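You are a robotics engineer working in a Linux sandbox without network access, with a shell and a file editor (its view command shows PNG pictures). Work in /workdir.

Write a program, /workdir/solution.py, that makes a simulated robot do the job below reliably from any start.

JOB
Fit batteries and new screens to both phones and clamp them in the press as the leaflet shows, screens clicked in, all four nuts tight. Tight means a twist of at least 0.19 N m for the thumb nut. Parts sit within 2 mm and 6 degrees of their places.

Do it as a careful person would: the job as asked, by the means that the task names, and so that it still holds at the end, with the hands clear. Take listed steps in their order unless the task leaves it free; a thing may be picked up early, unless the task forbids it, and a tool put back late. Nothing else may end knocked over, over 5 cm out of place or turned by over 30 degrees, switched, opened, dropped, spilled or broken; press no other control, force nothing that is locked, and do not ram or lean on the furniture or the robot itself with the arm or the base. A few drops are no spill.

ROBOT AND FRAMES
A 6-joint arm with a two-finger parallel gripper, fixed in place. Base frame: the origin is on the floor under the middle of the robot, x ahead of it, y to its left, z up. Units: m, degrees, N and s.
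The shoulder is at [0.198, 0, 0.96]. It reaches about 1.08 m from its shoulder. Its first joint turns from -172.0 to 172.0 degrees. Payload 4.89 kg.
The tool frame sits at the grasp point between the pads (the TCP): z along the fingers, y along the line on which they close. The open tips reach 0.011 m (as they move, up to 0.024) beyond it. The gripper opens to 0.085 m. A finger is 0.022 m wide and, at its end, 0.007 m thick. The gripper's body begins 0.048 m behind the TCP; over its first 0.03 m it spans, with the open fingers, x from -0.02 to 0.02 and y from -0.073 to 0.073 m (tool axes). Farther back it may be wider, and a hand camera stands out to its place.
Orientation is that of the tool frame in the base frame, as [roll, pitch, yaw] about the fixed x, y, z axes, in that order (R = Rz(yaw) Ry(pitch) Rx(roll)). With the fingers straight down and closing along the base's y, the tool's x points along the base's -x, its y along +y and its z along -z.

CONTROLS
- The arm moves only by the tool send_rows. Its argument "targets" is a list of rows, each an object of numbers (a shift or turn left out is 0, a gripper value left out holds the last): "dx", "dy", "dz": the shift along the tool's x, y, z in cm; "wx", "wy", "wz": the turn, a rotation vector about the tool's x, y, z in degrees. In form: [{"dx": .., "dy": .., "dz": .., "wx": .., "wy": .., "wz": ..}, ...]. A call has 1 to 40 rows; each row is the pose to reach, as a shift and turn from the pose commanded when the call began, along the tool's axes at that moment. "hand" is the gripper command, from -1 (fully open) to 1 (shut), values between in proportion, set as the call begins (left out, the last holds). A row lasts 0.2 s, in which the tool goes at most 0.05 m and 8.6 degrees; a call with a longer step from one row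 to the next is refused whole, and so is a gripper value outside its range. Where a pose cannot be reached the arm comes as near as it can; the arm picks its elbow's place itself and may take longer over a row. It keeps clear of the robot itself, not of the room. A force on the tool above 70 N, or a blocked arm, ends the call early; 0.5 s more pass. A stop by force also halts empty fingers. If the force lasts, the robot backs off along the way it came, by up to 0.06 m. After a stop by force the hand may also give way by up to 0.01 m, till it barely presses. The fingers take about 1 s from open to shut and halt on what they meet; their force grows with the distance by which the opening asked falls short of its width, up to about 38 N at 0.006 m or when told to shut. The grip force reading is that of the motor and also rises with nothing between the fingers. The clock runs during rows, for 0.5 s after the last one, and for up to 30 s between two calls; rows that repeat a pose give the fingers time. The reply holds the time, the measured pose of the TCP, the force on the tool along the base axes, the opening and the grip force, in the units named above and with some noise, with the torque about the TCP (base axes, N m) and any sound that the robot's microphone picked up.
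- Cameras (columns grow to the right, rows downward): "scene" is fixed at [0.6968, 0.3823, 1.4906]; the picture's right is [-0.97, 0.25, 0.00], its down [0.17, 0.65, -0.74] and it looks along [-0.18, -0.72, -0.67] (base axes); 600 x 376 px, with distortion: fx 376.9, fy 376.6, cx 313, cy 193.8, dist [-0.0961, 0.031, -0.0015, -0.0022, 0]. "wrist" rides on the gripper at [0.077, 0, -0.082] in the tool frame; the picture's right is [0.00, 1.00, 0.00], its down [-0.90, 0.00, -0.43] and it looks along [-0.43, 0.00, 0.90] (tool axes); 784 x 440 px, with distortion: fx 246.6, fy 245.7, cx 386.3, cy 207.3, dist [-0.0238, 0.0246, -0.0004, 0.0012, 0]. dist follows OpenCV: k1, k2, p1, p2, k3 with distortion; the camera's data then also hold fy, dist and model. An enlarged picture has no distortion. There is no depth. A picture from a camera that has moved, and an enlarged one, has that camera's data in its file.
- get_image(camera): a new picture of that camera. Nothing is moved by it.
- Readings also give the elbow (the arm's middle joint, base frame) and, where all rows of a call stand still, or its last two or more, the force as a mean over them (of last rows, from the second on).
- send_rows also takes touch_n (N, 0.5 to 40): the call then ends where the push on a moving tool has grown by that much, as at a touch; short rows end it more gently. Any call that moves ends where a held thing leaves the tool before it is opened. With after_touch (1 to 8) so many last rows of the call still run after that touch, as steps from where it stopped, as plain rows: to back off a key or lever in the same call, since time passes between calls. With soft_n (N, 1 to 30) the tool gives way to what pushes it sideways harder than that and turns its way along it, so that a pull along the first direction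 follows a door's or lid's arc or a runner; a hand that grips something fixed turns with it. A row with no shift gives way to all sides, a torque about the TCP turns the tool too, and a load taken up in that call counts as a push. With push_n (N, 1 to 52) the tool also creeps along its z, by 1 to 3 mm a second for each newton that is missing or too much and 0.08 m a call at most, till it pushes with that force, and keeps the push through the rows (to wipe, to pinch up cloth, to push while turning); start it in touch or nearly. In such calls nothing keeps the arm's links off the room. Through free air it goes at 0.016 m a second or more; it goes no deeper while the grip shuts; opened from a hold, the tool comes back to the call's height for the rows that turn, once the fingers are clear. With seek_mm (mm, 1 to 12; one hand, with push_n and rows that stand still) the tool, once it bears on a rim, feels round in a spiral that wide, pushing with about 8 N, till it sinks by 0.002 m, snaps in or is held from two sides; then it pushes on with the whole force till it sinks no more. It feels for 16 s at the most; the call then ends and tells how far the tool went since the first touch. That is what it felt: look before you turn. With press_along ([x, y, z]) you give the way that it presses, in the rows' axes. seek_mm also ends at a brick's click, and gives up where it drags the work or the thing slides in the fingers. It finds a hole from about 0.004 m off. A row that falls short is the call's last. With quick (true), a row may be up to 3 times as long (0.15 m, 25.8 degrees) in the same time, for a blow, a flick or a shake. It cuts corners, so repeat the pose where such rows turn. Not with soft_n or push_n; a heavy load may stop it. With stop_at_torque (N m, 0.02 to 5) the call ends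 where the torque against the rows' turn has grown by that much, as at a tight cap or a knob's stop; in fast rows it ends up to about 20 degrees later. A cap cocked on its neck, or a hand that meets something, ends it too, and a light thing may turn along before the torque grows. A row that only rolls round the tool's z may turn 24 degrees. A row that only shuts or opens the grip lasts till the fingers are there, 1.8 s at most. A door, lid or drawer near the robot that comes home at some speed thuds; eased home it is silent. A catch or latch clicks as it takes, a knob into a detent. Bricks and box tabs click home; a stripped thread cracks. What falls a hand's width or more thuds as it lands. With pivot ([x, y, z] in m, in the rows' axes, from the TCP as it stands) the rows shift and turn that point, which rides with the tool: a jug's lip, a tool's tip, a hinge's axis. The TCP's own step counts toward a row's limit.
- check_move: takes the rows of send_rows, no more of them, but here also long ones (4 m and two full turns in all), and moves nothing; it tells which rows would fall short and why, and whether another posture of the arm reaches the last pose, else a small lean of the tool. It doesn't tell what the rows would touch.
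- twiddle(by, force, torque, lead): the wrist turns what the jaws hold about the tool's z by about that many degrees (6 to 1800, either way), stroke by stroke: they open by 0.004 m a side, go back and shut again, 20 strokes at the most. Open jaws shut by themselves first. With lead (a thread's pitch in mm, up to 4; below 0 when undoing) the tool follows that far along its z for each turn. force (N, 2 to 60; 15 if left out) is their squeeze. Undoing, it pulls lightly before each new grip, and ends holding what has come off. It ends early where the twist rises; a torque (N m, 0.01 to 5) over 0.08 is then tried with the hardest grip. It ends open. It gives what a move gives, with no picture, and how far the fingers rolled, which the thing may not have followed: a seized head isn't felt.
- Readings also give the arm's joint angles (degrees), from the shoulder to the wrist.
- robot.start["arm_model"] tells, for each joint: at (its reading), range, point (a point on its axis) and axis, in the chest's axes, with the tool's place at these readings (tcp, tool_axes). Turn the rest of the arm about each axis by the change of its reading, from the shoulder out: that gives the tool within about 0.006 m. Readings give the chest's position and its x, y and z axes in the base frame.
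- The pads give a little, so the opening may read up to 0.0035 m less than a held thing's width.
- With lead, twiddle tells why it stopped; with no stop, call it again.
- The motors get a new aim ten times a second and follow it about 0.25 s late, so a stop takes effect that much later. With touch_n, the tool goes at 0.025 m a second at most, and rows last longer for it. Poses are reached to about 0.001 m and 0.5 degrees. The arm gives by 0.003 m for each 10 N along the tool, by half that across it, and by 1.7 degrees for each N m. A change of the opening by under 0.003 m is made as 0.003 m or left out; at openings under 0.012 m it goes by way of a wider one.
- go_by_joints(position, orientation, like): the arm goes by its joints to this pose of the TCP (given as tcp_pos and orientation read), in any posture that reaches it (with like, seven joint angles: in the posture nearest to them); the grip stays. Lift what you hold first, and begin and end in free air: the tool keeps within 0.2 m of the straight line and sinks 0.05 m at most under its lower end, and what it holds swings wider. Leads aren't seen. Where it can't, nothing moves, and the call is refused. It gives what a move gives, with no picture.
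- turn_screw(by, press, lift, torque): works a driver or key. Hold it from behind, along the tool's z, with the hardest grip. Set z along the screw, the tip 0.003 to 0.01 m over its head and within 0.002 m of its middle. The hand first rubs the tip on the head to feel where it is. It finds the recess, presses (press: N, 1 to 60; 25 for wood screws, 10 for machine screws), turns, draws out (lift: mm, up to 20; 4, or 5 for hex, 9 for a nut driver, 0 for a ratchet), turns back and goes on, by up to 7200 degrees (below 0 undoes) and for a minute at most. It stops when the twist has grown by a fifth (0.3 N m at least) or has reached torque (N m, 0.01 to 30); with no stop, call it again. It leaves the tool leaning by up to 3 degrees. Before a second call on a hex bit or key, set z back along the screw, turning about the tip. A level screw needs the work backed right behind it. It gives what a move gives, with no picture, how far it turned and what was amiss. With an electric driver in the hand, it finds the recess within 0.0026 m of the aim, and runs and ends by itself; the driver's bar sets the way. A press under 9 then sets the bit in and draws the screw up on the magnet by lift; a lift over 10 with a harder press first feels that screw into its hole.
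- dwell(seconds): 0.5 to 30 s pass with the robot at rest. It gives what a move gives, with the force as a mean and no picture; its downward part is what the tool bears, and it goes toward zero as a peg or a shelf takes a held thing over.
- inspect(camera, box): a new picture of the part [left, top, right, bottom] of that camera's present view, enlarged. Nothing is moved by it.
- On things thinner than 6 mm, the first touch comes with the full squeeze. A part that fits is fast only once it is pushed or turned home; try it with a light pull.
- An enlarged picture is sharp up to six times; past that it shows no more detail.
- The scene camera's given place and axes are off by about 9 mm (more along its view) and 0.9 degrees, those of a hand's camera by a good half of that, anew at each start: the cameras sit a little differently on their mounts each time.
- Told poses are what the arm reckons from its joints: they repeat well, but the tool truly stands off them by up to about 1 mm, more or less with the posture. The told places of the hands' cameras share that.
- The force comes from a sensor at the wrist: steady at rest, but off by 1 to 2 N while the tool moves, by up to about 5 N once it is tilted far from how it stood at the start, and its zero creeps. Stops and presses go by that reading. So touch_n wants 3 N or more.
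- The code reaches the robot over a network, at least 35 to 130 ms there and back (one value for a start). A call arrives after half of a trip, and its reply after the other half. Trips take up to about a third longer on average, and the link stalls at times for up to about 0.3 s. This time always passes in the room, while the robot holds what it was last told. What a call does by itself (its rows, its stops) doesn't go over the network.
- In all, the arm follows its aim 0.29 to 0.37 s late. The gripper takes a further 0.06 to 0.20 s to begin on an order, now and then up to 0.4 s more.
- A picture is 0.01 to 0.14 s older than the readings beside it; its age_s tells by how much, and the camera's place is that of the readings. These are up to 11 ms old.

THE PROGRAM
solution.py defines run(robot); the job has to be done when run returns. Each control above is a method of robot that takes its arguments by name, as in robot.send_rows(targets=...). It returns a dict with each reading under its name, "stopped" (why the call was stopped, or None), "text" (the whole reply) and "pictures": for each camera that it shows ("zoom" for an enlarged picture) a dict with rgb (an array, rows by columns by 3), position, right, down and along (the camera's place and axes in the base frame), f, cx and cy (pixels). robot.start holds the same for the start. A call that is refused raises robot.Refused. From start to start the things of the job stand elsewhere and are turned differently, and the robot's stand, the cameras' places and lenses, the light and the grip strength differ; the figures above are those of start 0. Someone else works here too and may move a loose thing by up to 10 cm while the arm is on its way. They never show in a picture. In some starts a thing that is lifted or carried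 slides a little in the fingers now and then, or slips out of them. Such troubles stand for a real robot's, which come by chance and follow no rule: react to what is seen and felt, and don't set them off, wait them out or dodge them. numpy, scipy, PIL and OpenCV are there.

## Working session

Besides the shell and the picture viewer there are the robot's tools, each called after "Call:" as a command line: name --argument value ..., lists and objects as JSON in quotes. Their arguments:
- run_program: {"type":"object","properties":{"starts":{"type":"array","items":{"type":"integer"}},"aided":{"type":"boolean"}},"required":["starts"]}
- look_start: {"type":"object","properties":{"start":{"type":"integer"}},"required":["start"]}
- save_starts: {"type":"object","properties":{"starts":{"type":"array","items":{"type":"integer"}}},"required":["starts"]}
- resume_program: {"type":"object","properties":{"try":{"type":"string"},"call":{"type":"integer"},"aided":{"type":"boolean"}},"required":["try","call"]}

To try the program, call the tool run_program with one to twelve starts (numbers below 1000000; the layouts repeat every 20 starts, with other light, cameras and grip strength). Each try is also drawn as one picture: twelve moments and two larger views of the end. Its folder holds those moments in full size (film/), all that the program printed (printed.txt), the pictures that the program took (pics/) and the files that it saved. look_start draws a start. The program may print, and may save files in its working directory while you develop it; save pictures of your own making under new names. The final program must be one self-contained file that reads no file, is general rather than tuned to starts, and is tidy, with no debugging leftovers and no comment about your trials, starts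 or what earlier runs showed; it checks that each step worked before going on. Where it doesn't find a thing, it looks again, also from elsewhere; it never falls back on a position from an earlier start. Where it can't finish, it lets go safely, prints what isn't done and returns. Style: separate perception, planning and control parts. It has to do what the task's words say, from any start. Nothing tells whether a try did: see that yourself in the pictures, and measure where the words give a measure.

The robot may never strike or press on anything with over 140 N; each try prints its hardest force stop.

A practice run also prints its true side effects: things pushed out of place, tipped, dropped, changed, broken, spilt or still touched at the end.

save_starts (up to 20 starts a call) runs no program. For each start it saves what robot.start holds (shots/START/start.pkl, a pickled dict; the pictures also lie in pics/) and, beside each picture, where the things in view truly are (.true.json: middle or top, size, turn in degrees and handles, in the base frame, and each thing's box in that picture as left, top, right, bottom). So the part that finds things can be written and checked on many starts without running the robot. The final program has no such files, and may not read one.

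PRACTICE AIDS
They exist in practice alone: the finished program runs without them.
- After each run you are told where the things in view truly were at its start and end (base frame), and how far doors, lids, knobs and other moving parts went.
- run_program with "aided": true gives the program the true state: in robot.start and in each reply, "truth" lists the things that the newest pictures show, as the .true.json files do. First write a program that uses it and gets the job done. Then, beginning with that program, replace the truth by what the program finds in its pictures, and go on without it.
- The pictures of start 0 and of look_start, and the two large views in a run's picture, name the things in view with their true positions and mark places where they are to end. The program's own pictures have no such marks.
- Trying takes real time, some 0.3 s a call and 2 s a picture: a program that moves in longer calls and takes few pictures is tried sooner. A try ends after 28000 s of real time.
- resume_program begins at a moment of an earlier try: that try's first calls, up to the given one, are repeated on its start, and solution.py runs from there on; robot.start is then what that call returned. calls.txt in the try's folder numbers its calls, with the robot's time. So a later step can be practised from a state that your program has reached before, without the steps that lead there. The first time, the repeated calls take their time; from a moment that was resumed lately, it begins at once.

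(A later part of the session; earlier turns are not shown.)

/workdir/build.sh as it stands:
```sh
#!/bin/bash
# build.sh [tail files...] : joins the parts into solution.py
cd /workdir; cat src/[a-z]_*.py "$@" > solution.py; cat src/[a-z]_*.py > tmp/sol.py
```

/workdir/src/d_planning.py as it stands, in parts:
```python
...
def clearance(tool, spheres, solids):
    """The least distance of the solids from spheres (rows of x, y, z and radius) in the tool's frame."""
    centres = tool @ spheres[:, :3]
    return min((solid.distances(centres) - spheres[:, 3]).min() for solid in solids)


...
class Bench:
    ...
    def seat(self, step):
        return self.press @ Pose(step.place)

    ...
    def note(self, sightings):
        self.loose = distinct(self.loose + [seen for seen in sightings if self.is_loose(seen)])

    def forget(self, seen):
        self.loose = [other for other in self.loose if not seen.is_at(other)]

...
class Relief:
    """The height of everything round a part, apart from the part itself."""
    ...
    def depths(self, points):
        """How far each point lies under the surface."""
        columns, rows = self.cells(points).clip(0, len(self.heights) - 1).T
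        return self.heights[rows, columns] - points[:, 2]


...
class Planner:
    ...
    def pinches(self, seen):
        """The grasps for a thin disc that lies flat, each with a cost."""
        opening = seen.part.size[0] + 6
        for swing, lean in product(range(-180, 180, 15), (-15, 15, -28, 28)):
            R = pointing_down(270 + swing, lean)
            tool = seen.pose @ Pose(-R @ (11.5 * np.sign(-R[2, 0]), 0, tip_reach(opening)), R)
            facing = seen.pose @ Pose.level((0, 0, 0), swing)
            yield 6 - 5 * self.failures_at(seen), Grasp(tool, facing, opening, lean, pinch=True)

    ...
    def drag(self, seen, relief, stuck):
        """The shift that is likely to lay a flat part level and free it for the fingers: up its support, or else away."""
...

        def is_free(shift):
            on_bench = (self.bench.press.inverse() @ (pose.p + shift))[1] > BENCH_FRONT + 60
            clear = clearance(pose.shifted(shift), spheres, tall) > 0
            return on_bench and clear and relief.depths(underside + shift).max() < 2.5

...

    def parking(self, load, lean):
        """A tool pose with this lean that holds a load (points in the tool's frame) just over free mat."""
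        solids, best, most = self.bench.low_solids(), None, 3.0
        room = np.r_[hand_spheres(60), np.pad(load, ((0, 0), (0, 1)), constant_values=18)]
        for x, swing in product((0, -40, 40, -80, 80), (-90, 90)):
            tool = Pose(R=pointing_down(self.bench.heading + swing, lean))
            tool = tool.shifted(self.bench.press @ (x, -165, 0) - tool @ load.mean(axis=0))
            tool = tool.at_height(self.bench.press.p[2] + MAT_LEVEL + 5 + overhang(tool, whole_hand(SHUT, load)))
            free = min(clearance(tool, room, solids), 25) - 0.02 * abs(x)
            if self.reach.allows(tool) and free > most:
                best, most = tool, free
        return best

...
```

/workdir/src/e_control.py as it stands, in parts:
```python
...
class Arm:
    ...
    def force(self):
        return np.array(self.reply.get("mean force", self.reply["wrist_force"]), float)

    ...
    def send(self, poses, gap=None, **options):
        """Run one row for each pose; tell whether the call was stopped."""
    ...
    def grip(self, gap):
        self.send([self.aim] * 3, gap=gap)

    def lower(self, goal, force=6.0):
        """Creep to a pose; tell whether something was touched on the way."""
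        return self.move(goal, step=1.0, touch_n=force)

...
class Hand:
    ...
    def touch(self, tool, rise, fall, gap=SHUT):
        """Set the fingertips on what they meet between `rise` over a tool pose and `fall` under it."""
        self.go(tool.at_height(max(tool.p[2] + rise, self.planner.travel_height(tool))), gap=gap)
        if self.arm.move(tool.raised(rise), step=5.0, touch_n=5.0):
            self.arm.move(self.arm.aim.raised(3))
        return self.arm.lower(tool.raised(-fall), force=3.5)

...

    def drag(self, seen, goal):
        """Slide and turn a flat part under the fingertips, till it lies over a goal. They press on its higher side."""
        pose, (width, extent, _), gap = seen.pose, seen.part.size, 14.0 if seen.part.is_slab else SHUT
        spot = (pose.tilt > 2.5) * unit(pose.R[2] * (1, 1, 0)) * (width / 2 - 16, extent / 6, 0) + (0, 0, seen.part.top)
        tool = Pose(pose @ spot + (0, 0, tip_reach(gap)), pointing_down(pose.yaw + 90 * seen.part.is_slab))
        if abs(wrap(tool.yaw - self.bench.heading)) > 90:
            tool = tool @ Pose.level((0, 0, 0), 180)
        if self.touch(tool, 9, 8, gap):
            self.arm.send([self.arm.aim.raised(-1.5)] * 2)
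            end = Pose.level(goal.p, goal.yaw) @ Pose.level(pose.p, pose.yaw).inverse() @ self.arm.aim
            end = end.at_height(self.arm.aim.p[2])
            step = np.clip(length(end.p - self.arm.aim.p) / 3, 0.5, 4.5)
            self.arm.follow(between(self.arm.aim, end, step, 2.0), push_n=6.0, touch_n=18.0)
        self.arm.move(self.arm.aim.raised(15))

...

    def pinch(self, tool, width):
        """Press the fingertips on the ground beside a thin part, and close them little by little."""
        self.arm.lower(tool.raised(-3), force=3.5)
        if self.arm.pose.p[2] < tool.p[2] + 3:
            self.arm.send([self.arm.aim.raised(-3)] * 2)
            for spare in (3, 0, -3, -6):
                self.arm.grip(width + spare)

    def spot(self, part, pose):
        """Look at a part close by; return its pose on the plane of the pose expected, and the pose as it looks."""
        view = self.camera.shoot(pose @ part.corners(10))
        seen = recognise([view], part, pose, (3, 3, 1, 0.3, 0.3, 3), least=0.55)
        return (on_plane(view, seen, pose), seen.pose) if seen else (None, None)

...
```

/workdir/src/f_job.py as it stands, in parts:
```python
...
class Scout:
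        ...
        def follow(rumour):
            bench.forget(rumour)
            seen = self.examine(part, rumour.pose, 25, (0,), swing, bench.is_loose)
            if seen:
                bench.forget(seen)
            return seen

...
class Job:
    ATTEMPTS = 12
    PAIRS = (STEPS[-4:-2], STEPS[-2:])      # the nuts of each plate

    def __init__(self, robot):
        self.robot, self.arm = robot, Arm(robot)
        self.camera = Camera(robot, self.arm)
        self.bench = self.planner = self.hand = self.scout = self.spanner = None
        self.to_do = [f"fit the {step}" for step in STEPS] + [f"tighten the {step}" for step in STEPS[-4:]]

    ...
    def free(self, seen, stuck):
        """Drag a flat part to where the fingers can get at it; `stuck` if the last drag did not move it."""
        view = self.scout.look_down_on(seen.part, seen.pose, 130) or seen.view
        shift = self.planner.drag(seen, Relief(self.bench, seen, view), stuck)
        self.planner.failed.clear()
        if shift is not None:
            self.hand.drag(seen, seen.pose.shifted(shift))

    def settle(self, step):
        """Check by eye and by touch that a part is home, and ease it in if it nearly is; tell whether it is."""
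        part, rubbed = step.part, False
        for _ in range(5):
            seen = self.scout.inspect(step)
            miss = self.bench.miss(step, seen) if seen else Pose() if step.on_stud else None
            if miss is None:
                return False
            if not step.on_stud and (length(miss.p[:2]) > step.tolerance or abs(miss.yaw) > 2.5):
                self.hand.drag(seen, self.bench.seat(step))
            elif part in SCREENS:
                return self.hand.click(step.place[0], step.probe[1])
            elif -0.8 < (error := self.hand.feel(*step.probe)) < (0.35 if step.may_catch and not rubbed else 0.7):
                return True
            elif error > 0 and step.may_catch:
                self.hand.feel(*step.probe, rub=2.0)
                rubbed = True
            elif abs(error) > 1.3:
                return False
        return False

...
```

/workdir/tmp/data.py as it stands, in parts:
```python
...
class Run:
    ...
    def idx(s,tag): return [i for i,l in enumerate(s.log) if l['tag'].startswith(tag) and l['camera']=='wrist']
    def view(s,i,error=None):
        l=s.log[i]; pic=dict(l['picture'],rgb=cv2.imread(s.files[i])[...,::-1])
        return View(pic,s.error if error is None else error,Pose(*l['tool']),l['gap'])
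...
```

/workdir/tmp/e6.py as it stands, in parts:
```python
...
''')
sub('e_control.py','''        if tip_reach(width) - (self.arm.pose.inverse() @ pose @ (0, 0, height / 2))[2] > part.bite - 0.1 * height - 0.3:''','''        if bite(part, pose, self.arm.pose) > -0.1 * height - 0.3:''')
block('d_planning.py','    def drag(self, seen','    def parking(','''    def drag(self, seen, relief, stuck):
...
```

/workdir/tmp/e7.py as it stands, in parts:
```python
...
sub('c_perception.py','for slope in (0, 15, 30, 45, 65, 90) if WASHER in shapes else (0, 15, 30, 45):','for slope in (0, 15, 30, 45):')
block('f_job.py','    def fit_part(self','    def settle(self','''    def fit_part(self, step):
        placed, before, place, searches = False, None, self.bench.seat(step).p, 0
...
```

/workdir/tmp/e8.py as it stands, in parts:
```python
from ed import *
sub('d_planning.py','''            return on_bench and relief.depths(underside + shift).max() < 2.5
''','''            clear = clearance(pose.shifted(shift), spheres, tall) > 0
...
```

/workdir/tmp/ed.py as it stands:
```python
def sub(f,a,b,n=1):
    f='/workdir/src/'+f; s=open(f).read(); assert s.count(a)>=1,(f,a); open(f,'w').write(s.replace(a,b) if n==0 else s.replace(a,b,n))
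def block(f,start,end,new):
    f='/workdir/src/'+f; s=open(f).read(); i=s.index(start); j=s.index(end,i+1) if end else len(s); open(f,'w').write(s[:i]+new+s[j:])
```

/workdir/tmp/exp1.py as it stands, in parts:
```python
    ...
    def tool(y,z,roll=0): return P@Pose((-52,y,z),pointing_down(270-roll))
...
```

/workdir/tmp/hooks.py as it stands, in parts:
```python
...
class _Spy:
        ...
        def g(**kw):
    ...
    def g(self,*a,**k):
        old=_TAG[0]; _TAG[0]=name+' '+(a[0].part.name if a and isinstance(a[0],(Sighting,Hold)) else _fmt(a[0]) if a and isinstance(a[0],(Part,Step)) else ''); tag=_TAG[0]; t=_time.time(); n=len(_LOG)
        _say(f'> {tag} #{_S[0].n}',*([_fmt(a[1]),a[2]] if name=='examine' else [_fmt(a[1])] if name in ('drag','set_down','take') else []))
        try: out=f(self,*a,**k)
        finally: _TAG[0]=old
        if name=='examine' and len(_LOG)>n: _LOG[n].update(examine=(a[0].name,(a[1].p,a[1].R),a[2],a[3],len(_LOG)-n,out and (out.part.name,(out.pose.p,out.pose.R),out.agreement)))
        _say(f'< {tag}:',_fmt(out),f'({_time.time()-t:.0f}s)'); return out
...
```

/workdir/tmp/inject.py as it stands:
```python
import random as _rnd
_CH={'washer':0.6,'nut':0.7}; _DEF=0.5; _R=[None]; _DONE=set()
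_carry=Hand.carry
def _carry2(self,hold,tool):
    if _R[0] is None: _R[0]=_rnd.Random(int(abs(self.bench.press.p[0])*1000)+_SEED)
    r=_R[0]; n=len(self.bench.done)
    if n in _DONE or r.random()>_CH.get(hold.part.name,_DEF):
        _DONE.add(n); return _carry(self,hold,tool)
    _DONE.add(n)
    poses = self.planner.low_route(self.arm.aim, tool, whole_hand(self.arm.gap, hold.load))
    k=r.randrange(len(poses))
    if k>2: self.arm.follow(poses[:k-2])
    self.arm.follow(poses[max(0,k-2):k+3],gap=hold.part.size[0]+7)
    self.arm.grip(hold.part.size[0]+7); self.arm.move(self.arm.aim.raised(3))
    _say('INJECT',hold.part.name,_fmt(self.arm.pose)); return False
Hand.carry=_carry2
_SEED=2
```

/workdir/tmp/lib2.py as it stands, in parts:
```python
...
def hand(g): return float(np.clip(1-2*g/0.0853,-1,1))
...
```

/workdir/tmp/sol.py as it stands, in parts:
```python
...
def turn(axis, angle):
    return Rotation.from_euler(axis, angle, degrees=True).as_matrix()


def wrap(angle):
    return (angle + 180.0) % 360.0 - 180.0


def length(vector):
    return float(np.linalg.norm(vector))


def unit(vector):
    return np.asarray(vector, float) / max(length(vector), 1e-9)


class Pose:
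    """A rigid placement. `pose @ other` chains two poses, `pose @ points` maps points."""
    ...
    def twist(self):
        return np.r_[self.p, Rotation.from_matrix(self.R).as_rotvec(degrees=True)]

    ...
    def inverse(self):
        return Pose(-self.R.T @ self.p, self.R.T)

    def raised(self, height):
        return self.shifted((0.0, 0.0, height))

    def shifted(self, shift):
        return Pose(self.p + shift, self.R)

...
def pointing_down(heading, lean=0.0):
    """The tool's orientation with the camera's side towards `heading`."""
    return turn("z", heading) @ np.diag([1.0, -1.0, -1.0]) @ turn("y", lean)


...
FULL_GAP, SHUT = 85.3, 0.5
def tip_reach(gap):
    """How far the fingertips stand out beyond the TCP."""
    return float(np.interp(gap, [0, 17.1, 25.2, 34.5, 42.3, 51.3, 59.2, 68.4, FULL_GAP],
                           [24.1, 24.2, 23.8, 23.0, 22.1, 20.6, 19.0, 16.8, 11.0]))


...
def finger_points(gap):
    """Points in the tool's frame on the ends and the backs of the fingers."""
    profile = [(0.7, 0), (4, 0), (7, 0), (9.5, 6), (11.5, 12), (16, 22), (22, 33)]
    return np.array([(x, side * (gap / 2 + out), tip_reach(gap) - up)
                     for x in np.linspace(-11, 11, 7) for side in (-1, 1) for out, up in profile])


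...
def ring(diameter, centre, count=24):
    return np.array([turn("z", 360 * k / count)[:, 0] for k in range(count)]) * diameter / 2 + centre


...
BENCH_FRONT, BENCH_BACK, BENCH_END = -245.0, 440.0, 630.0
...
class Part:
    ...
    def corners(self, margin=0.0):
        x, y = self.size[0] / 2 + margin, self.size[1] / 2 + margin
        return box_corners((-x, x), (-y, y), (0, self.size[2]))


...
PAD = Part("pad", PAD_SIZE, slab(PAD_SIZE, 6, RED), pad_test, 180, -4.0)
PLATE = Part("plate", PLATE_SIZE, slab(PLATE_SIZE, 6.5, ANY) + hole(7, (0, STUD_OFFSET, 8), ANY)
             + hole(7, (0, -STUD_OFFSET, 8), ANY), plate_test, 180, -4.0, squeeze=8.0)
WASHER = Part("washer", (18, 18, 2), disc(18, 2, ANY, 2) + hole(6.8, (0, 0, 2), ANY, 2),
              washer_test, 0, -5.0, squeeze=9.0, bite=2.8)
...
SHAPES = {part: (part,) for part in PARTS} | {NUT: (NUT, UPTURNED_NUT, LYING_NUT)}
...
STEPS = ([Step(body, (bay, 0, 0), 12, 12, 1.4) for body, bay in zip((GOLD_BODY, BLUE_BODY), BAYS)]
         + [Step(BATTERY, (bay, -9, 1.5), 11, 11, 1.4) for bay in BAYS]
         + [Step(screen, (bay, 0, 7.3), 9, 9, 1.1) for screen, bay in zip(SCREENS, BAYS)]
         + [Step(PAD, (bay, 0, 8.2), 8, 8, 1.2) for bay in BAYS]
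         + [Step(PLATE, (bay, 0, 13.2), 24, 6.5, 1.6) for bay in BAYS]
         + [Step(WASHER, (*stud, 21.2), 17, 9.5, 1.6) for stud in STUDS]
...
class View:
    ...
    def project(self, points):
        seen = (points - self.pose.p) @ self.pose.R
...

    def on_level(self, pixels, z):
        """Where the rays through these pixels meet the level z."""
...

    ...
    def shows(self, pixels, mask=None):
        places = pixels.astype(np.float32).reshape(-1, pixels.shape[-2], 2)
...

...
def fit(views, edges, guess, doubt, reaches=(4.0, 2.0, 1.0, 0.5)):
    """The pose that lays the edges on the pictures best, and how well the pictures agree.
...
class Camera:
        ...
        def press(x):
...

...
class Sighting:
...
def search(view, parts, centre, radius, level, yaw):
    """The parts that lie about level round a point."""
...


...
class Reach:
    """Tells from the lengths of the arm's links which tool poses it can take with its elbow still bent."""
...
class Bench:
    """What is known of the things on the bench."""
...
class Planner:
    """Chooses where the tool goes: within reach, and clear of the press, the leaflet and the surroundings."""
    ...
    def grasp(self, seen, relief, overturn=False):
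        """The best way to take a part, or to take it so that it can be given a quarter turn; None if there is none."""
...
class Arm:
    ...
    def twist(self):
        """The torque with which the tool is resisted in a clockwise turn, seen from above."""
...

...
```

```bash
cd /workdir; cp -r src tmp/src_033; cd tmp; python3 - <<'E'
from ed import *
sub('d_planning.py','product(range(-180, 180, 15), (-15, 15, -28, 28))','product(range(-180, 180, 15), (-12, 12, -25, 25))')
sub('d_planning.py','(11.5 * np.sign(-R[2, 0]), 0, tip_reach(opening))','(10.8 * np.sign(-R[2, 0]), 0, tip_reach(opening))')
block('e_control.py','    def pinch(self, tool, width):','    def spot(','''    def pinch(self, tool, width):
        """Press the fingertips on the ground beside a thin part, and close them little by little."""
        idle = self.arm.force[2]
        self.arm.lower(tool.raised(-3), force=3.5)
        if self.arm.pose.p[2] > tool.p[2] + 3:
            return
        for depth in (4, 2, 2):
            if self.arm.force[2] < idle + 7:
                self.arm.send([self.arm.aim.raised(-depth)] * 3)
        for spare in (3, 0, -3, -6):
            self.arm.grip(width + spare)

''')
block('e_control.py','    def drag(self, seen, goal):','            self.arm.send([self.arm.aim.raised(-1.5)] * 2)','''    def drag(self, seen, goal, relief):
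        """Slide and turn a flat part under the fingertips, till it lies over a goal."""
        pose, (tool, gap) = seen.pose, self.planner.fingers_on(seen, relief)
        if self.touch(tool, 9, 8, gap):
''')
block('d_planning.py','''        def is_free(shift):''','''    def parking(''','''        def margins(shift):
            return np.array([(self.bench.press.inverse() @ (pose.p + shift))[1] - BENCH_FRONT - 60,
                             clearance(pose.shifted(shift), spheres, tall), 2.5 - relief.depths(underside + shift).max()])

        least = np.minimum(margins(0), 0)
        directions = [turn("z", self.bench.press.yaw + angle)[:, 0] for angle in range(0, 360, 15)]
        shifts = [shift for direction in directions
                  for shift in takewhile(lambda shift: all(margins(shift) >= least), np.outer(range(4, 200, 4), direction))]
        return min(shifts, key=lambda shift: np.mean(relief.depths(room + shift) > 2.5) + 0.001 * length(shift), default=None)

    def fingers_on(self, seen, relief):
        """The tool pose and the opening with which to press on a flat part: on its higher side, and clear of walls."""
        part, pose, gap = seen.part, seen.pose, 14.0 if seen.part.is_slab else SHUT
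        spot = pose @ (0, 0, part.top)
        if part.is_slab and pose.tilt > 2.5:
            spot += pose.R @ (unit(pose.R[2] * (1, 1, 0)) * (part.size[0] / 2 - 16, part.size[1] / 6, 0))
        swings = [wrap(2 * (pose.yaw + 90 - self.bench.heading)) / 2] if part.is_slab else (0, 45, -45, 90)
        tools = [Pose(spot + offset + (0, 0, tip_reach(gap)), pointing_down(self.bench.heading + swing))
                 for offset in [(0, 0, 0), *ring(8, 0, 12), *ring(15, 0, 12)] for swing in swings]
        fingers = np.r_[finger_points(gap), finger_points(gap + 4) * (1.2, 1, 1)]
        return min(tools, key=lambda tool: max(2.0, relief.depths(tool @ fingers).max()) + 0.2 * length((tool.p - spot)[:2])), gap

''')
sub('d_planning.py','''    def forget(self, seen):''','''    def review(self, view):
        """Look afresh for the loose parts that a view should show but doesn't: they have been moved."""
        for seen in self.loose:
            if seen.is_sure and view.shows(view.project(seen.pose @ seen.part.corners())).mean() > 0.5:
                pose, agreement = fit([view], seen.part.edges, seen.pose, seen.part.freedom * (3, 3, 1, 0.5, 0.5, 3))
                if agreement < 0.4 or length(pose.p - seen.pose.p) > 4:
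                    seen.agreement = 0.5
                    self.note(search(view, (seen.part,), seen.pose.p, 200, seen.pose.p[2], self.press.yaw))

    def forget(self, seen):''')
block('f_job.py','''        shift = self.planner.drag(seen, Relief(self.bench, seen, view), stuck)''','''    def settle(''','''        self.bench.review(view)
        self.bench.forget(seen)
        self.planner.failed.clear()
        relief = Relief(self.bench, seen, view)
        shift = self.planner.drag(seen, relief, stuck)
        if shift is not None:
            self.hand.drag(seen, seen.pose.shifted(shift), relief)

''')
sub('f_job.py','self.hand.drag(seen, self.bench.seat(step))','self.hand.drag(seen, self.bench.seat(step), Relief(self.bench, seen, seen.view))')
sub('f_job.py','ATTEMPTS = 12','ATTEMPTS = 18')
s=open('/workdir/tmp/inject.py').read()
s=s.replace("    if k>2: self.arm.follow(poses[:k-2])\n","    if k>2 and self.arm.follow(poses[:k-2]): return False\n")
open('/workdir/tmp/inject.py','w').write(s)
E
cd ..; ./build.sh; python3 -c "import solution"; cat tmp/t15.py; sed -n 1,60p tmp/data.py
```

```text
from data import *
import re
PN={p.name:p for s in SHAPES.values() for p in s}
for d,nd,lo,hi in (('031_start21',3,150,530),('031_start25',6,280,330),('027_start22',4,190,290),('027_start25',9,380,440),('031_start27',13,590,640),('027_start21',11,610,645),('027_start25',11,590,650)):
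    R=Run('runs/'+d); b=Bench(R.press); b.leaflet=Pose(*R.x['leaflet']); b.done=STEPS[:nd]; P=Planner(Reach(R.x['start']),None,b)
    for i in R.idx('scan')[:6]:
        v=R.view(i); c=v.on_level(np.array([np.array(v.rgb.shape[1::-1])/2]),R.press.p[2])[0]
        if nd<10: b.note([s for s in search(v,(PLATE,),c,300,R.press.p[2]-5,R.press.yaw) if nd<8])
    for i,l in enumerate(R.log):
        e=l.get('examine')
        if e and e[5] and e[2]==25 and lo<l['call']<hi:
            s=Sighting(PN[e[5][0]],Pose(*e[5][1]),e[5][2],R.view(i)); rel=Relief(b,s,s.view); t=time.process_time(); g=P.grasp(s,rel); t1=time.process_time()
            dr=[P.drag(s,rel,k) for k in (False,True)]; t2=time.process_time()
            print(d,l['call'],s.part.name[:5],(R.press.inverse()@s.pose).twist().round(),g and f'lean {g.lean} tips {(s.pose.inverse()@g.tool@(0,0,tip_reach(s.part.size[0]))).round(1)} open {g.opening}',[x is not None and (R.press.R.T@x)[:2].round() for x in dr],f'{t1-t:.0f}s {t2-t1:.0f}s')
import sys,pickle,glob,time,os; sys.path.insert(0,'/workdir/tmp')
from sol import *
np.set_printoptions(precision=2,suppress=True,linewidth=220)
class Run:
    def __init__(s,d):
        s.d=d; x=pickle.load(open(d+'/log.pkl','rb')); s.x=x; s.log=x['log']; s.error=x['error']; s.press=Pose(*x['press']) if x['press'] else None
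        s.files=sorted(glob.glob(d+'/pics/*_zoom.png'),key=lambda f:int(os.path.basename(f).split('_')[0])); assert len(s.files)==len(s.log),(len(s.files),len(s.log))
    def idx(s,tag): return [i for i,l in enumerate(s.log) if l['tag'].startswith(tag) and l['camera']=='wrist']
    def view(s,i,error=None):
        l=s.log[i]; pic=dict(l['picture'],rgb=cv2.imread(s.files[i])[...,::-1])
        return View(pic,s.error if error is None else error,Pose(*l['tool']),l['gap'])
def montage(ims,cols,w,out='tmp/a.png',names=None):
    o=[]
    for k,im in enumerate(ims):
        im=cv2.resize(np.ascontiguousarray(im[...,::-1]).clip(0,255).astype(np.uint8),(w,int(im.shape[0]*w/im.shape[1])),interpolation=cv2.INTER_AREA)
        if names: cv2.putText(im,str(names[k]),(3,12),0,0.42,(0,0,0),3); cv2.putText(im,str(names[k]),(3,12),0,0.42,(0,255,255),1)
        o.append(im)
    h=max(i.shape[0] for i in o); o=[np.pad(i,((0,h-i.shape[0]),(0,0),(0,0))) for i in o]
    while len(o)%cols: o.append(o[0]*0)
    cv2.imwrite(out,np.vstack([np.hstack(o[i:i+cols]) for i in range(0,len(o),cols)]))
def flat(v,pose,hx,hy,z,res):
    xs=np.arange(-hx,hx,res); ys=np.arange(hy,-hy,-res); X,Y=np.meshgrid(xs,ys)
    return sample(v.rgb,v.project(pose@np.dstack([X,Y,0*X+z])))
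def tpose(t):
    c=1000*np.array(t['centre']); s=1000*np.array(t['size']); return Pose.level(c-(0,0,s[2]/2),t['yaw']),s
NAME={'gold phone body':GOLD_BODY,'blue phone body':BLUE_BODY,'slim battery':BATTERY,'white screen':WHITE_SCREEN,'black screen':BLACK_SCREEN,'silicone pad':PAD,'press plate':PLATE,'washer':WASHER,'thumb nut':NUT}
def draw(v,seen):
    im=v.rgb.clip(0,255).astype(np.uint8).copy()
    for s in seen:
        for q in v.project(s.pose@s.part.edges.points): cv2.circle(im,tuple(q.round().astype(int).tolist()),1,(255,0,255),-1)
    return im
```

```bash
cd /workdir; cat > tmp/t16.py <<'E'
from data import *
PN={p.name:p for s in SHAPES.values() for p in s}
for d,nd in (('032_start32',1),('032_start34',None),('031_start21',3)):
    R=Run('runs/'+d); b=Bench(R.press); b.leaflet=Pose(*R.x['leaflet']); b.done=STEPS[:nd or 11]; P=Planner(Reach(R.x['start']),None,b)
    if nd:
      for i in R.idx('scan')[:6]:
        v=R.view(i); c=v.on_level(np.array([np.array(v.rgb.shape[1::-1])/2]),R.press.p[2])[0]
        b.note(search(v,(PLATE,PAD),c,300,R.press.p[2]-5,R.press.yaw))
    last=None; n=0
    for i,l in enumerate(R.log):
        e=l.get('examine')
        if e and e[5]: last=Sighting(PN[e[5][0]],Pose(*e[5][1]),e[5][2],R.view(i))
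        if l['tag'].startswith('free') and last.part is (STEPS[nd].part if nd else WASHER) and n<4:
            n+=1; v=R.view(i); t=time.process_time(); b.review(v); b.forget(last); rel=Relief(b,last,v); sh=P.drag(last,rel,False); tool,gap=P.fingers_on(last,rel); g=P.grasp(last,rel)
            print(d,l['call'],last.part.name,(R.press.inverse()@last.pose).twist().round(),'shift',sh is not None and (R.press.R.T@sh).round(),'fingers',(R.press.R.T@(tool.p-last.pose.p)).round(),round(wrap(tool.yaw-b.heading)),'grasp',g and g.lean,[(s.part.name,(R.press.inverse()@s.pose).twist()[[0,1,5]].round(),round(s.agreement,2)) for s in b.loose if s.part is PLATE and s.agreement>0.45 and length(s.pose.p-last.pose.p)<200],f'{time.process_time()-t:.0f}s')
E
cd tmp; cd ..; PYTHONPATH=tmp python3 tmp/t16.py
```

```text
Traceback (most recent call last):
  File "/workdir/tmp/t16.py", line 1, in <module>
    from data import *
  File "/workdir/tmp/data.py", line 2, in <module>
    from sol import *
  File "/workdir/tmp/sol.py", line 13, in <module>
    import cv2
ModuleNotFoundError: No module named 'cv2'
```

```bash
cd /workdir; python3 tmp/t16.py
```

```text
032_start32 122 blue phone body [138. -10.  -0.  -1. -30.  -2.] shift [20. -1.  0.] fingers [11. -0. 32.] -2 grasp None [('plate', array([188.,  70.,  -6.]), 1.0)] 0s
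032_start32 139 blue phone body [142. -13.  -1.   2. -25.   5.] shift [20.  2.  0.] fingers [11.  2. 31.] 5 grasp None [('plate', array([163.,  76.,  16.]), 0.6)] 1s
032_start32 156 blue phone body [145. -13.   0.   2. -22.   7.] shift [20.  3.  0.] fingers [11.  2. 30.] 7 grasp None [('plate', array([163.,  76.,  16.]), 0.6)] 0s
032_start32 166 blue phone body [144. -13.   0.   2. -22.   7.] shift [20.  3.  0.] fingers [11.  2. 30.] 7 grasp None [('plate', array([163.,  76.,  16.]), 0.6)] 0s
032_start34 538 washer [ -35. -109.  -14.    0.    0.   -0.] shift [  0. -16.   0.] fingers [-3. -3. 26.] 90 grasp 12 [] 2s
032_start34 559 washer [ -35. -109.  -14.    0.    0.   -0.] shift [  0. -16.   0.] fingers [-3. -3. 26.] 90 grasp 12 [] 2s
032_start34 581 washer [ -35. -109.  -14.    0.    0.   -0.] shift [  0. -16.   0.] fingers [-3. -3. 26.] 90 grasp 12 [] 3s
032_start34 603 washer [ -35. -109.  -14.    0.    0.   -0.] shift [  0. -16.   0.] fingers [-3. -3. 26.] 90 grasp 12 [] 2s
031_start21 155 battery [114. -10.   3.   1. -13.   2.] shift [20.  2.  0.] fingers [ 0.  1. 28.] 1 grasp 0 [('plate', array([156.,  36.,  -2.]), 1.0)] 0s
031_start21 310 battery [122.  -7.  -1.  -0. -39.   0.] shift [20. -0.  0.] fingers [-2. -0. 28.] 0 grasp None [('plate', array([156.,  36.,  -2.]), 1.0)] 0s
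031_start21 424 battery [127.  -8.  -3.  -0. -33.   2.] shift [  0. 160.   0.] fingers [-1. -0. 28.] 2 grasp None [('plate', array([156.,  36.,  -2.]), 1.0)] 0s
031_start21 473 battery [127.  -8.  -7.   1. -22.  -0.] shift [ 4. -0.  0.] fingers [-1.  1. 28.] 0 grasp None [('plate', array([178.,  42.,  10.]), 0.94)] 1s
```

```bash
cd /workdir; ./build.sh tmp/hooks.py; python3 -c "import solution"
```

```text
(no output)
```

Call:
run_program --starts '[204,205,206,207,208,209,210,211]' --aided true

```text
start 204: the program ran to its end; ended at 2040 s after 1223 calls; force stops 0; side effects: none; picture: runs/034_start204/film.png
truly, at the start (base frame, m): gold phone body middle [0.63, -0.172, 0.756], turned -135.0 degrees; slim battery middle [0.784, -0.216, 0.755], turned -135.0 degrees; silicone pad middle [0.754, -0.047, 0.755], turned -135.0 degrees; press plate middle [0.754, -0.296, 0.757], turned -135.0 degrees; washer middle [0.812, -0.159, 0.754], turned -135.0 degrees; washer middle [0.848, -0.124, 0.754], turned -135.0 degrees; blue phone body middle [0.37, -0.432, 0.756], turned -135.0 degrees; slim battery middle [0.414, -0.586, 0.755], turned -135.0 degrees; silicone pad middle [0.245, -0.556, 0.755], turned -135.0 degrees; press plate middle [0.494, -0.556, 0.757], turned -135.0 degrees; washer middle [0.357, -0.614, 0.754], turned -135.0 degrees; washer middle [0.322, -0.65, 0.754], turned -135.0 degrees; white screen middle [0.692, -0.11, 0.754], turned -135.0 degrees; thumb nut middle [0.983, -0.301, 0.747], turned 38.0 degrees; thumb nut middle [0.994, -0.166, 0.747], turned -31.0 degrees; black screen middle [0.308, -0.494, 0.754], turned -135.0 degrees
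truly, at the end (base frame, m): gold phone body middle [0.625, -0.354, 0.757], turned -135.0 degrees; silicone pad middle [0.626, -0.353, 0.764], turned -135.0 degrees; press plate middle [0.626, -0.354, 0.771], turned -135.0 degrees; blue phone body middle [0.552, -0.427, 0.757], turned -135.0 degrees; silicone pad middle [0.553, -0.428, 0.765], turned -135.0 degrees; press plate middle [0.552, -0.427, 0.771], turned -135.0 degrees; washer middle [0.607, -0.481, 0.776], turned -156.0 degrees; white screen middle [0.625, -0.354, 0.761], turned -135.0 degrees; thumb nut middle [0.68, -0.409, 0.784], turned -13.0 degrees; thumb nut middle [0.607, -0.482, 0.784], turned -148.0 degrees; black screen middle [0.552, -0.427, 0.761], turned -135.0 degrees; thumb nut middle [0.496, -0.372, 0.784], turned 160.0 degrees; thumb nut middle [0.57, -0.298, 0.784], turned 160.0 degrees; parts board middle [0.375, -0.561, 0.746], turned -135.0 degrees; parts board middle [0.759, -0.177, 0.746], turned -135.0 degrees; leaflet middle [0.842, -0.548, 0.873], turned -139.0 degrees
0 left; wall 2427 latched [True, True]

start 205: the program ran to its end; ended at 2227 s after 1240 calls; force stops 0; side effects: none; picture: runs/034_start205/film.png
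truly, at the start (base frame, m): gold phone body middle [0.618, -0.099, 0.756], turned -137.0 degrees; slim battery middle [0.771, -0.147, 0.755], turned -137.0 degrees; silicone pad middle [0.746, 0.022, 0.755], turned -137.0 degrees; press plate middle [0.738, -0.226, 0.757], turned -137.0 degrees; washer middle [0.8, -0.092, 0.754], turned -137.0 degrees; washer middle [0.837, -0.057, 0.754], turned -137.0 degrees; blue phone body middle [0.384, -0.333, 0.756], turned -138.0 degrees; slim battery middle [0.419, -0.489, 0.755], turned -138.0 degrees; silicone pad middle [0.253, -0.45, 0.755], turned -138.0 degrees; press plate middle [0.501, -0.463, 0.757], turned -138.0 degrees; washer middle [0.361, -0.514, 0.754], turned -138.0 degrees; washer middle [0.324, -0.548, 0.754], turned -138.0 degrees; white screen middle [0.682, -0.039, 0.754], turned -137.0 degrees; thumb nut middle [0.96, -0.25, 0.747], turned -17.0 degrees; thumb nut middle [0.854, -0.196, 0.752], turned -45.0 degrees; black screen middle [0.318, -0.392, 0.754], turned -138.0 degrees
truly, at the end (base frame, m): gold phone body middle [0.625, -0.283, 0.757], turned -135.0 degrees; press plate middle [0.625, -0.283, 0.771], turned -135.0 degrees; blue phone body middle [0.552, -0.357, 0.757], turned -135.0 degrees; press plate middle [0.552, -0.357, 0.771], turned -135.0 degrees; washer middle [0.606, -0.412, 0.776], turned -143.0 degrees; white screen middle [0.625, -0.283, 0.761], turned -135.0 degrees; thumb nut middle [0.68, -0.338, 0.784], turned -135.0 degrees; thumb nut middle [0.57, -0.228, 0.784], turned -126.0 degrees; black screen middle [0.552, -0.357, 0.761], turned -135.0 degrees; thumb nut middle [0.496, -0.301, 0.784], turned -83.0 degrees; thumb nut middle [0.607, -0.412, 0.784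], turned 172.0 degrees; parts board middle [0.382, -0.462, 0.746], turned -138.0 degrees; leaflet middle [0.771, -0.517, 0.873], turned -132.0 degrees; parts board middle [0.747, -0.108, 0.746], turned -137.0 degrees
0 left; wall 2661 latched [True, True]

start 206: the program ran to its end; ended at 1939 s after 1153 calls; force stops 0; side effects: none; picture: runs/034_start206/film.png
truly, at the start (base frame, m): gold phone body middle [0.586, -0.105, 0.756], turned -135.0 degrees; slim battery middle [0.739, -0.15, 0.755], turned -135.0 degrees; silicone pad middle [0.711, 0.018, 0.755], turned -135.0 degrees; press plate middle [0.708, -0.23, 0.757], turned -135.0 degrees; washer middle [0.768, -0.094, 0.754], turned -135.0 degrees; washer middle [0.804, -0.059, 0.754], turned -135.0 degrees; blue phone body middle [0.37, -0.337, 0.756], turned -137.0 degrees; slim battery middle [0.408, -0.493, 0.755], turned -137.0 degrees; silicone pad middle [0.241, -0.457, 0.755], turned -137.0 degrees; press plate middle [0.489, -0.466, 0.757], turned -137.0 degrees; washer middle [0.35, -0.519, 0.754], turned -137.0 degrees; washer middle [0.314, -0.553, 0.754], turned -137.0 degrees; white screen middle [0.648, -0.044, 0.754], turned -135.0 degrees; thumb nut middle [0.826, -0.178, 0.752], turned 81.0 degrees; thumb nut middle [0.848, 0.087, 0.747], turned 126.0 degrees; black screen middle [0.306, -0.397, 0.754], turned -137.0 degrees
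truly, at the end (base frame, m): gold phone body middle [0.59, -0.248, 0.757], turned -135.0 degrees; silicone pad middle [0.59, -0.248, 0.765], turned -135.0 degrees; press plate middle [0.589, -0.248, 0.771], turned -135.0 degrees; blue phone body middle [0.517, -0.321, 0.757], turned -135.0 degrees; silicone pad middle [0.516, -0.321, 0.764], turned -135.0 degrees; press plate middle [0.517, -0.321, 0.771], turned -135.0 degrees; washer middle [0.572, -0.376, 0.776], turned -139.0 degrees; white screen middle [0.59, -0.248, 0.761], turned -135.0 degrees; thumb nut middle [0.535, -0.192, 0.785], turned 74.0 degrees; thumb nut middle [0.571, -0.376, 0.784], turned 28.0 degrees; black screen middle [0.517, -0.321, 0.761], turned -135.0 degrees; thumb nut middle [0.645, -0.303, 0.785], turned 163.0 degrees; thumb nut middle [0.461, -0.266, 0.784], turned 59.0 degrees; parts board middle [0.715, -0.111, 0.746], turned -135.0 degrees; parts board middle [0.37, -0.467, 0.746], turned -137.0 degrees; leaflet middle [0.772, -0.482, 0.873], turned -136.0 degrees
0 left; wall 2268 latched [True, True]

start 207: the program ran to its end; ended at 1958 s after 1139 calls; force stops 0; side effects: none; picture: runs/034_start207/film.png
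truly, at the start (base frame, m): gold phone body middle [0.613, -0.061, 0.756], turned -139.0 degrees; slim battery middle [0.763, -0.116, 0.755], turned -139.0 degrees; silicone pad middle [0.746, 0.054, 0.755], turned -139.0 degrees; press plate middle [0.727, -0.194, 0.757], turned -139.0 degrees; washer middle [0.796, -0.062, 0.754], turned -139.0 degrees; washer middle [0.834, -0.029, 0.754], turned -139.0 degrees; blue phone body middle [0.366, -0.314, 0.756], turned -135.0 degrees; slim battery middle [0.408, -0.468, 0.755], turned -135.0 degrees; silicone pad middle [0.24, -0.438, 0.755], turned -135.0 degrees; press plate middle [0.489, -0.439, 0.757], turned -135.0 degrees; washer middle [0.352, -0.496, 0.754], turned -135.0 degrees; white screen middle [0.679, -0.004, 0.754], turned -139.0 degrees; thumb nut middle [0.684, -0.314, 0.747], turned -96.0 degrees; thumb nut middle [0.867, 0.119, 0.747], turned -31.0 degrees; black screen middle [0.303, -0.376, 0.754], turned -135.0 degrees; thumb nut middle [0.15, -0.582, 0.747], turned -68.0 degrees
truly, at the end (base frame, m): gold phone body middle [0.59, -0.248, 0.757], turned -135.0 degrees; press plate middle [0.59, -0.248, 0.771], turned -135.0 degrees; blue phone body middle [0.517, -0.321, 0.757], turned -135.0 degrees; press plate middle [0.517, -0.321, 0.771], turned -135.0 degrees; washer middle [0.572, -0.376, 0.776], turned -136.0 degrees; white screen middle [0.59, -0.248, 0.761], turned -135.0 degrees; thumb nut middle [0.535, -0.192, 0.784], turned -150.0 degrees; thumb nut middle [0.645, -0.303, 0.784], turned -101.0 degrees; black screen middle [0.517, -0.321, 0.761], turned -135.0 degrees; thumb nut middle [0.571, -0.376, 0.784], turned -144.0 degrees; thumb nut middle [0.461, -0.266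, 0.784], turned 6.0 degrees; parts board middle [0.37, -0.443, 0.746], turned -135.0 degrees; parts board middle [0.741, -0.076, 0.746], turned -139.0 degrees; leaflet middle [0.682, -0.563, 0.873], turned -132.0 degrees
0 left; wall 2367 latched [True, True]

start 208: the program ran to its end; ended at 2006 s after 1163 calls; force stops 0; side effects: none; picture: runs/034_start208/film.png
truly, at the start (base frame, m): gold phone body middle [0.491, -0.159, 0.756], turned -144.0 degrees; slim battery middle [0.636, -0.227, 0.755], turned -144.0 degrees; silicone pad middle [0.634, -0.056, 0.755], turned -144.0 degrees; press plate middle [0.593, -0.301, 0.757], turned -144.0 degrees; washer middle [0.673, -0.176, 0.754], turned -144.0 degrees; washer middle [0.714, -0.147, 0.754], turned -144.0 degrees; blue phone body middle [0.271, -0.443, 0.756], turned -140.0 degrees; slim battery middle [0.3, -0.601, 0.755], turned -140.0 degrees; silicone pad middle [0.135, -0.555, 0.755], turned -140.0 degrees; press plate middle [0.382, -0.578, 0.757], turned -140.0 degrees; washer middle [0.241, -0.624, 0.754], turned -140.0 degrees; washer middle [0.202, -0.656, 0.754], turned -140.0 degrees; white screen middle [0.563, -0.107, 0.754], turned -144.0 degrees; thumb nut middle [0.746, -0.011, 0.747], turned -23.0 degrees; thumb nut middle [0.694, -0.22, 0.752], turned 121.0 degrees; black screen middle [0.203, -0.499, 0.754], turned -140.0 degrees
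truly, at the end (base frame, m): gold phone body middle [0.484, -0.354, 0.757], turned -135.0 degrees; press plate middle [0.483, -0.354, 0.771], turned -135.0 degrees; blue phone body middle [0.41, -0.427, 0.757], turned -135.0 degrees; press plate middle [0.41, -0.427, 0.771], turned -135.0 degrees; washer middle [0.465, -0.483, 0.776], turned -147.0 degrees; white screen middle [0.484, -0.354, 0.761], turned -135.0 degrees; thumb nut middle [0.465, -0.482, 0.784], turned -101.0 degrees; thumb nut middle [0.429, -0.298, 0.784], turned 36.0 degrees; black screen middle [0.41, -0.427, 0.761], turned -135.0 degrees; thumb nut middle [0.355, -0.372, 0.784], turned 148.0 degrees; thumb nut middle [0.539, -0.409, 0.784], turned -11.0 degrees; parts board middle [0.263, -0.573, 0.746], turned -140.0 degrees; parts board middle [0.618, -0.185, 0.746], turned -144.0 degrees; leaflet middle [0.7, -0.585, 0.873], turned -137.0 degrees
0 left; wall 2400 latched [True, True]

start 209: the program ran to its end; ended at 2174 s after 1203 calls; force stops 0; side effects: none; picture: runs/034_start209/film.png
truly, at the start (base frame, m): gold phone body middle [0.597, -0.245, 0.756], turned -133.0 degrees; slim battery middle [0.753, -0.282, 0.755], turned -133.0 degrees; silicone pad middle [0.716, -0.116, 0.755], turned -133.0 degrees; press plate middle [0.726, -0.364, 0.757], turned -133.0 degrees; washer middle [0.779, -0.225, 0.754], turned -133.0 degrees; washer middle [0.813, -0.188, 0.754], turned -133.0 degrees; blue phone body middle [0.339, -0.444, 0.756], turned -134.0 degrees; slim battery middle [0.385, -0.598, 0.755], turned -134.0 degrees; silicone pad middle [0.216, -0.57, 0.755], turned -134.0 degrees; press plate middle [0.464, -0.566, 0.757],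 turned -134.0 degrees; washer middle [0.328, -0.626, 0.754], turned -134.0 degrees; washer middle [0.293, -0.662, 0.754], turned -134.0 degrees; white screen middle [0.657, -0.18, 0.754], turned -133.0 degrees; thumb nut middle [0.697, -0.503, 0.747], turned -168.0 degrees; thumb nut middle [0.81, -0.015, 0.747], turned 124.0 degrees; black screen middle [0.277, -0.507, 0.754], turned -134.0 degrees
truly, at the end (base frame, m): gold phone body middle [0.59, -0.389, 0.757], turned -135.0 degrees; silicone pad middle [0.589, -0.389, 0.765], turned -135.0 degrees; press plate middle [0.589, -0.39, 0.771], turned -135.0 degrees; blue phone body middle [0.516, -0.463, 0.757], turned -135.0 degrees; silicone pad middle [0.516, -0.463, 0.765], turned -135.0 degrees; press plate middle [0.516, -0.463, 0.771], turned -135.0 degrees; washer middle [0.572, -0.518, 0.776], turned -135.0 degrees; white screen middle [0.59, -0.389, 0.761], turned -135.0 degrees; thumb nut middle [0.535, -0.334, 0.784], turned 136.0 degrees; thumb nut middle [0.571, -0.518, 0.784], turned 36.0 degrees; black screen middle [0.516, -0.463, 0.761], turned -135.0 degrees; thumb nut middle [0.461, -0.407, 0.784], turned -16.0 degrees; thumb nut middle [0.645, -0.444, 0.785], turned -16.0 degrees; parts board middle [0.727, -0.245, 0.746], turned -133.0 degrees; parts board middle [0.345, -0.573, 0.746], turned -134.0 degrees; leaflet middle [0.71, -0.716, 0.873], turned -141.0 degrees
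0 left; wall 2484 latched [True, True]

start 210: the program ran to its end; ended at 2158 s after 1238 calls; force stops 0; side effects: none; picture: runs/034_start210/film.png
truly, at the start (base frame, m): gold phone body middle [0.617, -0.02, 0.756], turned -139.0 degrees; slim battery middle [0.767, -0.075, 0.755], turned -139.0 degrees; silicone pad middle [0.75, 0.095, 0.755], turned -139.0 degrees; press plate middle [0.73, -0.153, 0.757], turned -139.0 degrees; washer middle [0.8, -0.021, 0.754], turned -139.0 degrees; washer middle [0.838, 0.011, 0.754], turned -139.0 degrees; blue phone body middle [0.32, -0.318, 0.756], turned -131.0 degrees; slim battery middle [0.375, -0.469, 0.755], turned -131.0 degrees; silicone pad middle [0.205, -0.451, 0.755], turned -131.0 degrees; press plate middle [0.452, -0.433, 0.757], turned -131.0 degrees; washer middle [0.32, -0.501, 0.754], turned -131.0 degrees; washer middle [0.288, -0.539, 0.754], turned -131.0 degrees; white screen middle [0.684, 0.037, 0.754], turned -139.0 degrees; thumb nut middle [0.886, -0.116, 0.752], turned -151.0 degrees; thumb nut middle [0.848, -0.152, 0.752], turned -5.0 degrees; black screen middle [0.262, -0.385, 0.754], turned -131.0 degrees
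truly, at the end (base frame, m): gold phone body middle [0.59, -0.248, 0.757], turned -135.0 degrees; press plate middle [0.589, -0.248, 0.771], turned -135.0 degrees; blue phone body middle [0.516, -0.321, 0.757], turned -135.0 degrees; press plate middle [0.516, -0.322, 0.771], turned -135.0 degrees; washer middle [0.571, -0.377, 0.776], turned -125.0 degrees; white screen middle [0.59, -0.248, 0.761], turned -135.0 degrees; thumb nut middle [0.535, -0.192, 0.784], turned 127.0 degrees; thumb nut middle [0.571, -0.376, 0.784], turned -92.0 degrees; black screen middle [0.516, -0.321, 0.761], turned -135.0 degrees; thumb nut middle [0.461, -0.266, 0.784], turned -174.0 degrees; thumb nut middle [0.645, -0.303, 0.784], turned -105.0 degrees; parts board middle [0.334, -0.447, 0.746], turned -131.0 degrees; leaflet middle [0.815, -0.438, 0.873], turned -142.0 degrees; parts board middle [0.745, -0.035, 0.746], turned -139.0 degrees
0 left; wall 2567 latched [True, True]

start 211: the program ran to its end; ended at 2012 s after 1180 calls; force stops 0; side effects: none; picture: runs/034_start211/film.png
truly, at the start (base frame, m): gold phone body middle [0.632, -0.027, 0.756], turned -141.0 degrees; slim battery middle [0.781, -0.087, 0.755], turned -141.0 degrees; silicone pad middle [0.769, 0.084, 0.755], turned -141.0 degrees; press plate middle [0.743, -0.163, 0.757], turned -141.0 degrees; washer middle [0.815, -0.033, 0.754], turned -141.0 degrees; washer middle [0.854, -0.002, 0.754], turned -141.0 degrees; blue phone body middle [0.351, -0.28, 0.756], turned -136.0 degrees; slim battery middle [0.393, -0.435, 0.755], turned -136.0 degrees; silicone pad middle [0.225, -0.403, 0.755], turned -136.0 degrees; press plate middle [0.474, -0.405, 0.757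], turned -136.0 degrees; washer middle [0.336, -0.462, 0.754], turned -136.0 degrees; washer middle [0.301, -0.497, 0.754], turned -136.0 degrees; white screen middle [0.701, 0.028, 0.754], turned -141.0 degrees; thumb nut middle [0.852, -0.14, 0.752], turned 107.0 degrees; thumb nut middle [0.841, 0.134, 0.747], turned -9.0 degrees; black screen middle [0.288, -0.341, 0.754], turned -136.0 degrees
truly, at the end (base frame, m): gold phone body middle [0.626, -0.212, 0.757], turned -135.0 degrees; press plate middle [0.625, -0.213, 0.771], turned -135.0 degrees; blue phone body middle [0.552, -0.286, 0.757], turned -135.0 degrees; silicone pad middle [0.552, -0.285, 0.765], turned -135.0 degrees; press plate middle [0.552, -0.286, 0.771], turned -135.0 degrees; washer middle [0.607, -0.341, 0.776], turned -137.0 degrees; white screen middle [0.626, -0.212, 0.761], turned -135.0 degrees; thumb nut middle [0.57, -0.157, 0.784], turned 30.0 degrees; thumb nut middle [0.68, -0.267, 0.784], turned -83.0 degrees; black screen middle [0.552, -0.286, 0.761], turned -135.0 degrees; thumb nut middle [0.607, -0.341, 0.784], turned -60.0 degrees; thumb nut middle [0.496, -0.231, 0.784], turned -110.0 degrees; parts board middle [0.761, -0.046, 0.746], turned -141.0 degrees; parts board middle [0.355, -0.409, 0.746], turned -136.0 degrees; leaflet middle [0.74, -0.534, 0.873], turned -138.0 degrees
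0 left; wall 2356 latched [True, True]
```

```bash
cd /workdir; cat > tmp/sumry.py <<'E'
import sys,re,glob
for f in sorted(sum([glob.glob(f'runs/{p}*/trace.txt') for p in sys.argv[1:]],[])):
    T=open(f).read(); L=T.split('\n'); parts=[]; cur=None; nips={}; Fmax=0
    for l in L:
        if l.startswith('> fit_part'): cur=[re.sub(r' in the | bay| at the |phone ',' ',l[11:]).strip(),0,0,0,0]; parts.append(cur)
        if cur:
            cur[1]+=l.startswith('> take'); cur[2]+=l.startswith('> drag'); cur[3]+=('left the' in l or 'leaves' in l or 'slipped' in l or 'no longer' in l); cur[4]+=l.startswith('< settle') and 'False' in l
        m=re.match(r'< nip (.*): \[(\S+), (\S+)\]',l)
        if m: nips.setdefault(m[1],[]).append((float(m[2]),float(m[3])))
        m=re.search(r'F\[(.*?)\]',l)
        if m: Fmax=max(Fmax,sum(float(x)**2 for x in m[1].split())**.5)
    print(f[5:-10],'Fmax',round(Fmax),'pops',len(re.findall('heard.*pop',T)),'thuds',len(re.findall('heard.*thud',T)),'ease',T.count('> ease_off'),'nips',[(len(v),v[-1][1]) for v in nips.values()])
    for p in parts:
        if p[1]!=1 or p[2] or p[4]: print('     ',p[0],'takes',p[1],'drags',p[2],'unsettled',p[4])
E
python3 tmp/sumry.py 034; cat runs/034*/trace.txt | grep '!!' | sed 's/.*!! //; s/ |.*//; s/[0-9.]\+/N/g' | sort | uniq -c | sort -rn | head -20
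```

```text
034_start204 Fmax 35 pops 0 thuds 0 ease 0 nips [(15, 0.23), (12, 0.31), (15, 0.26), (13, 0.26)]
034_start205 Fmax 28 pops 1 thuds 0 ease 0 nips [(9, 0.21), (18, 0.31), (15, 0.29), (13, 0.35)]
      nut back blue  #546 takes 2 drags 0 unsettled 0
034_start206 Fmax 20 pops 0 thuds 0 ease 0 nips [(10, 0.29), (12, 0.16), (12, 0.28), (13, 0.32)]
034_start207 Fmax 20 pops 0 thuds 0 ease 0 nips [(12, 0.29), (12, 0.31), (12, 0.24), (10, 0.29)]
034_start208 Fmax 32 pops 0 thuds 0 ease 0 nips [(12, 0.26), (12, 0.26), (12, 0.23), (12, 0.28)]
034_start209 Fmax 23 pops 1 thuds 0 ease 0 nips [(10, 0.23), (9, 0.22), (12, 0.29), (12, 0.31)]
      battery blue  #140 takes 1 drags 1 unsettled 1
      black screen blue  #230 takes 2 drags 0 unsettled 1
034_start210 Fmax 34 pops 0 thuds 0 ease 0 nips [(12, 0.23), (12, 0.28), (13, 0.22), (15, 0.27)]
      battery gold  #101 takes 1 drags 1 unsettled 0
      nut front gold  #467 takes 2 drags 0 unsettled 0
034_start211 Fmax 25 pops 0 thuds 0 ease 0 nips [(14, 0.26), (14, 0.23), (12, 0.26), (12, 0.32)]
      battery blue  #130 takes 2 drags 0 unsettled 0
    365 stopped in row N: touch
    104 stopped in row N: the torque grew by the amount asked; the commanded pose is now the measured one
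     18 heard: snap
      1 heard: pop stopped in row N: the torque grew by the amount asked; the commanded pose is now the measured one
      1 heard: pop
```

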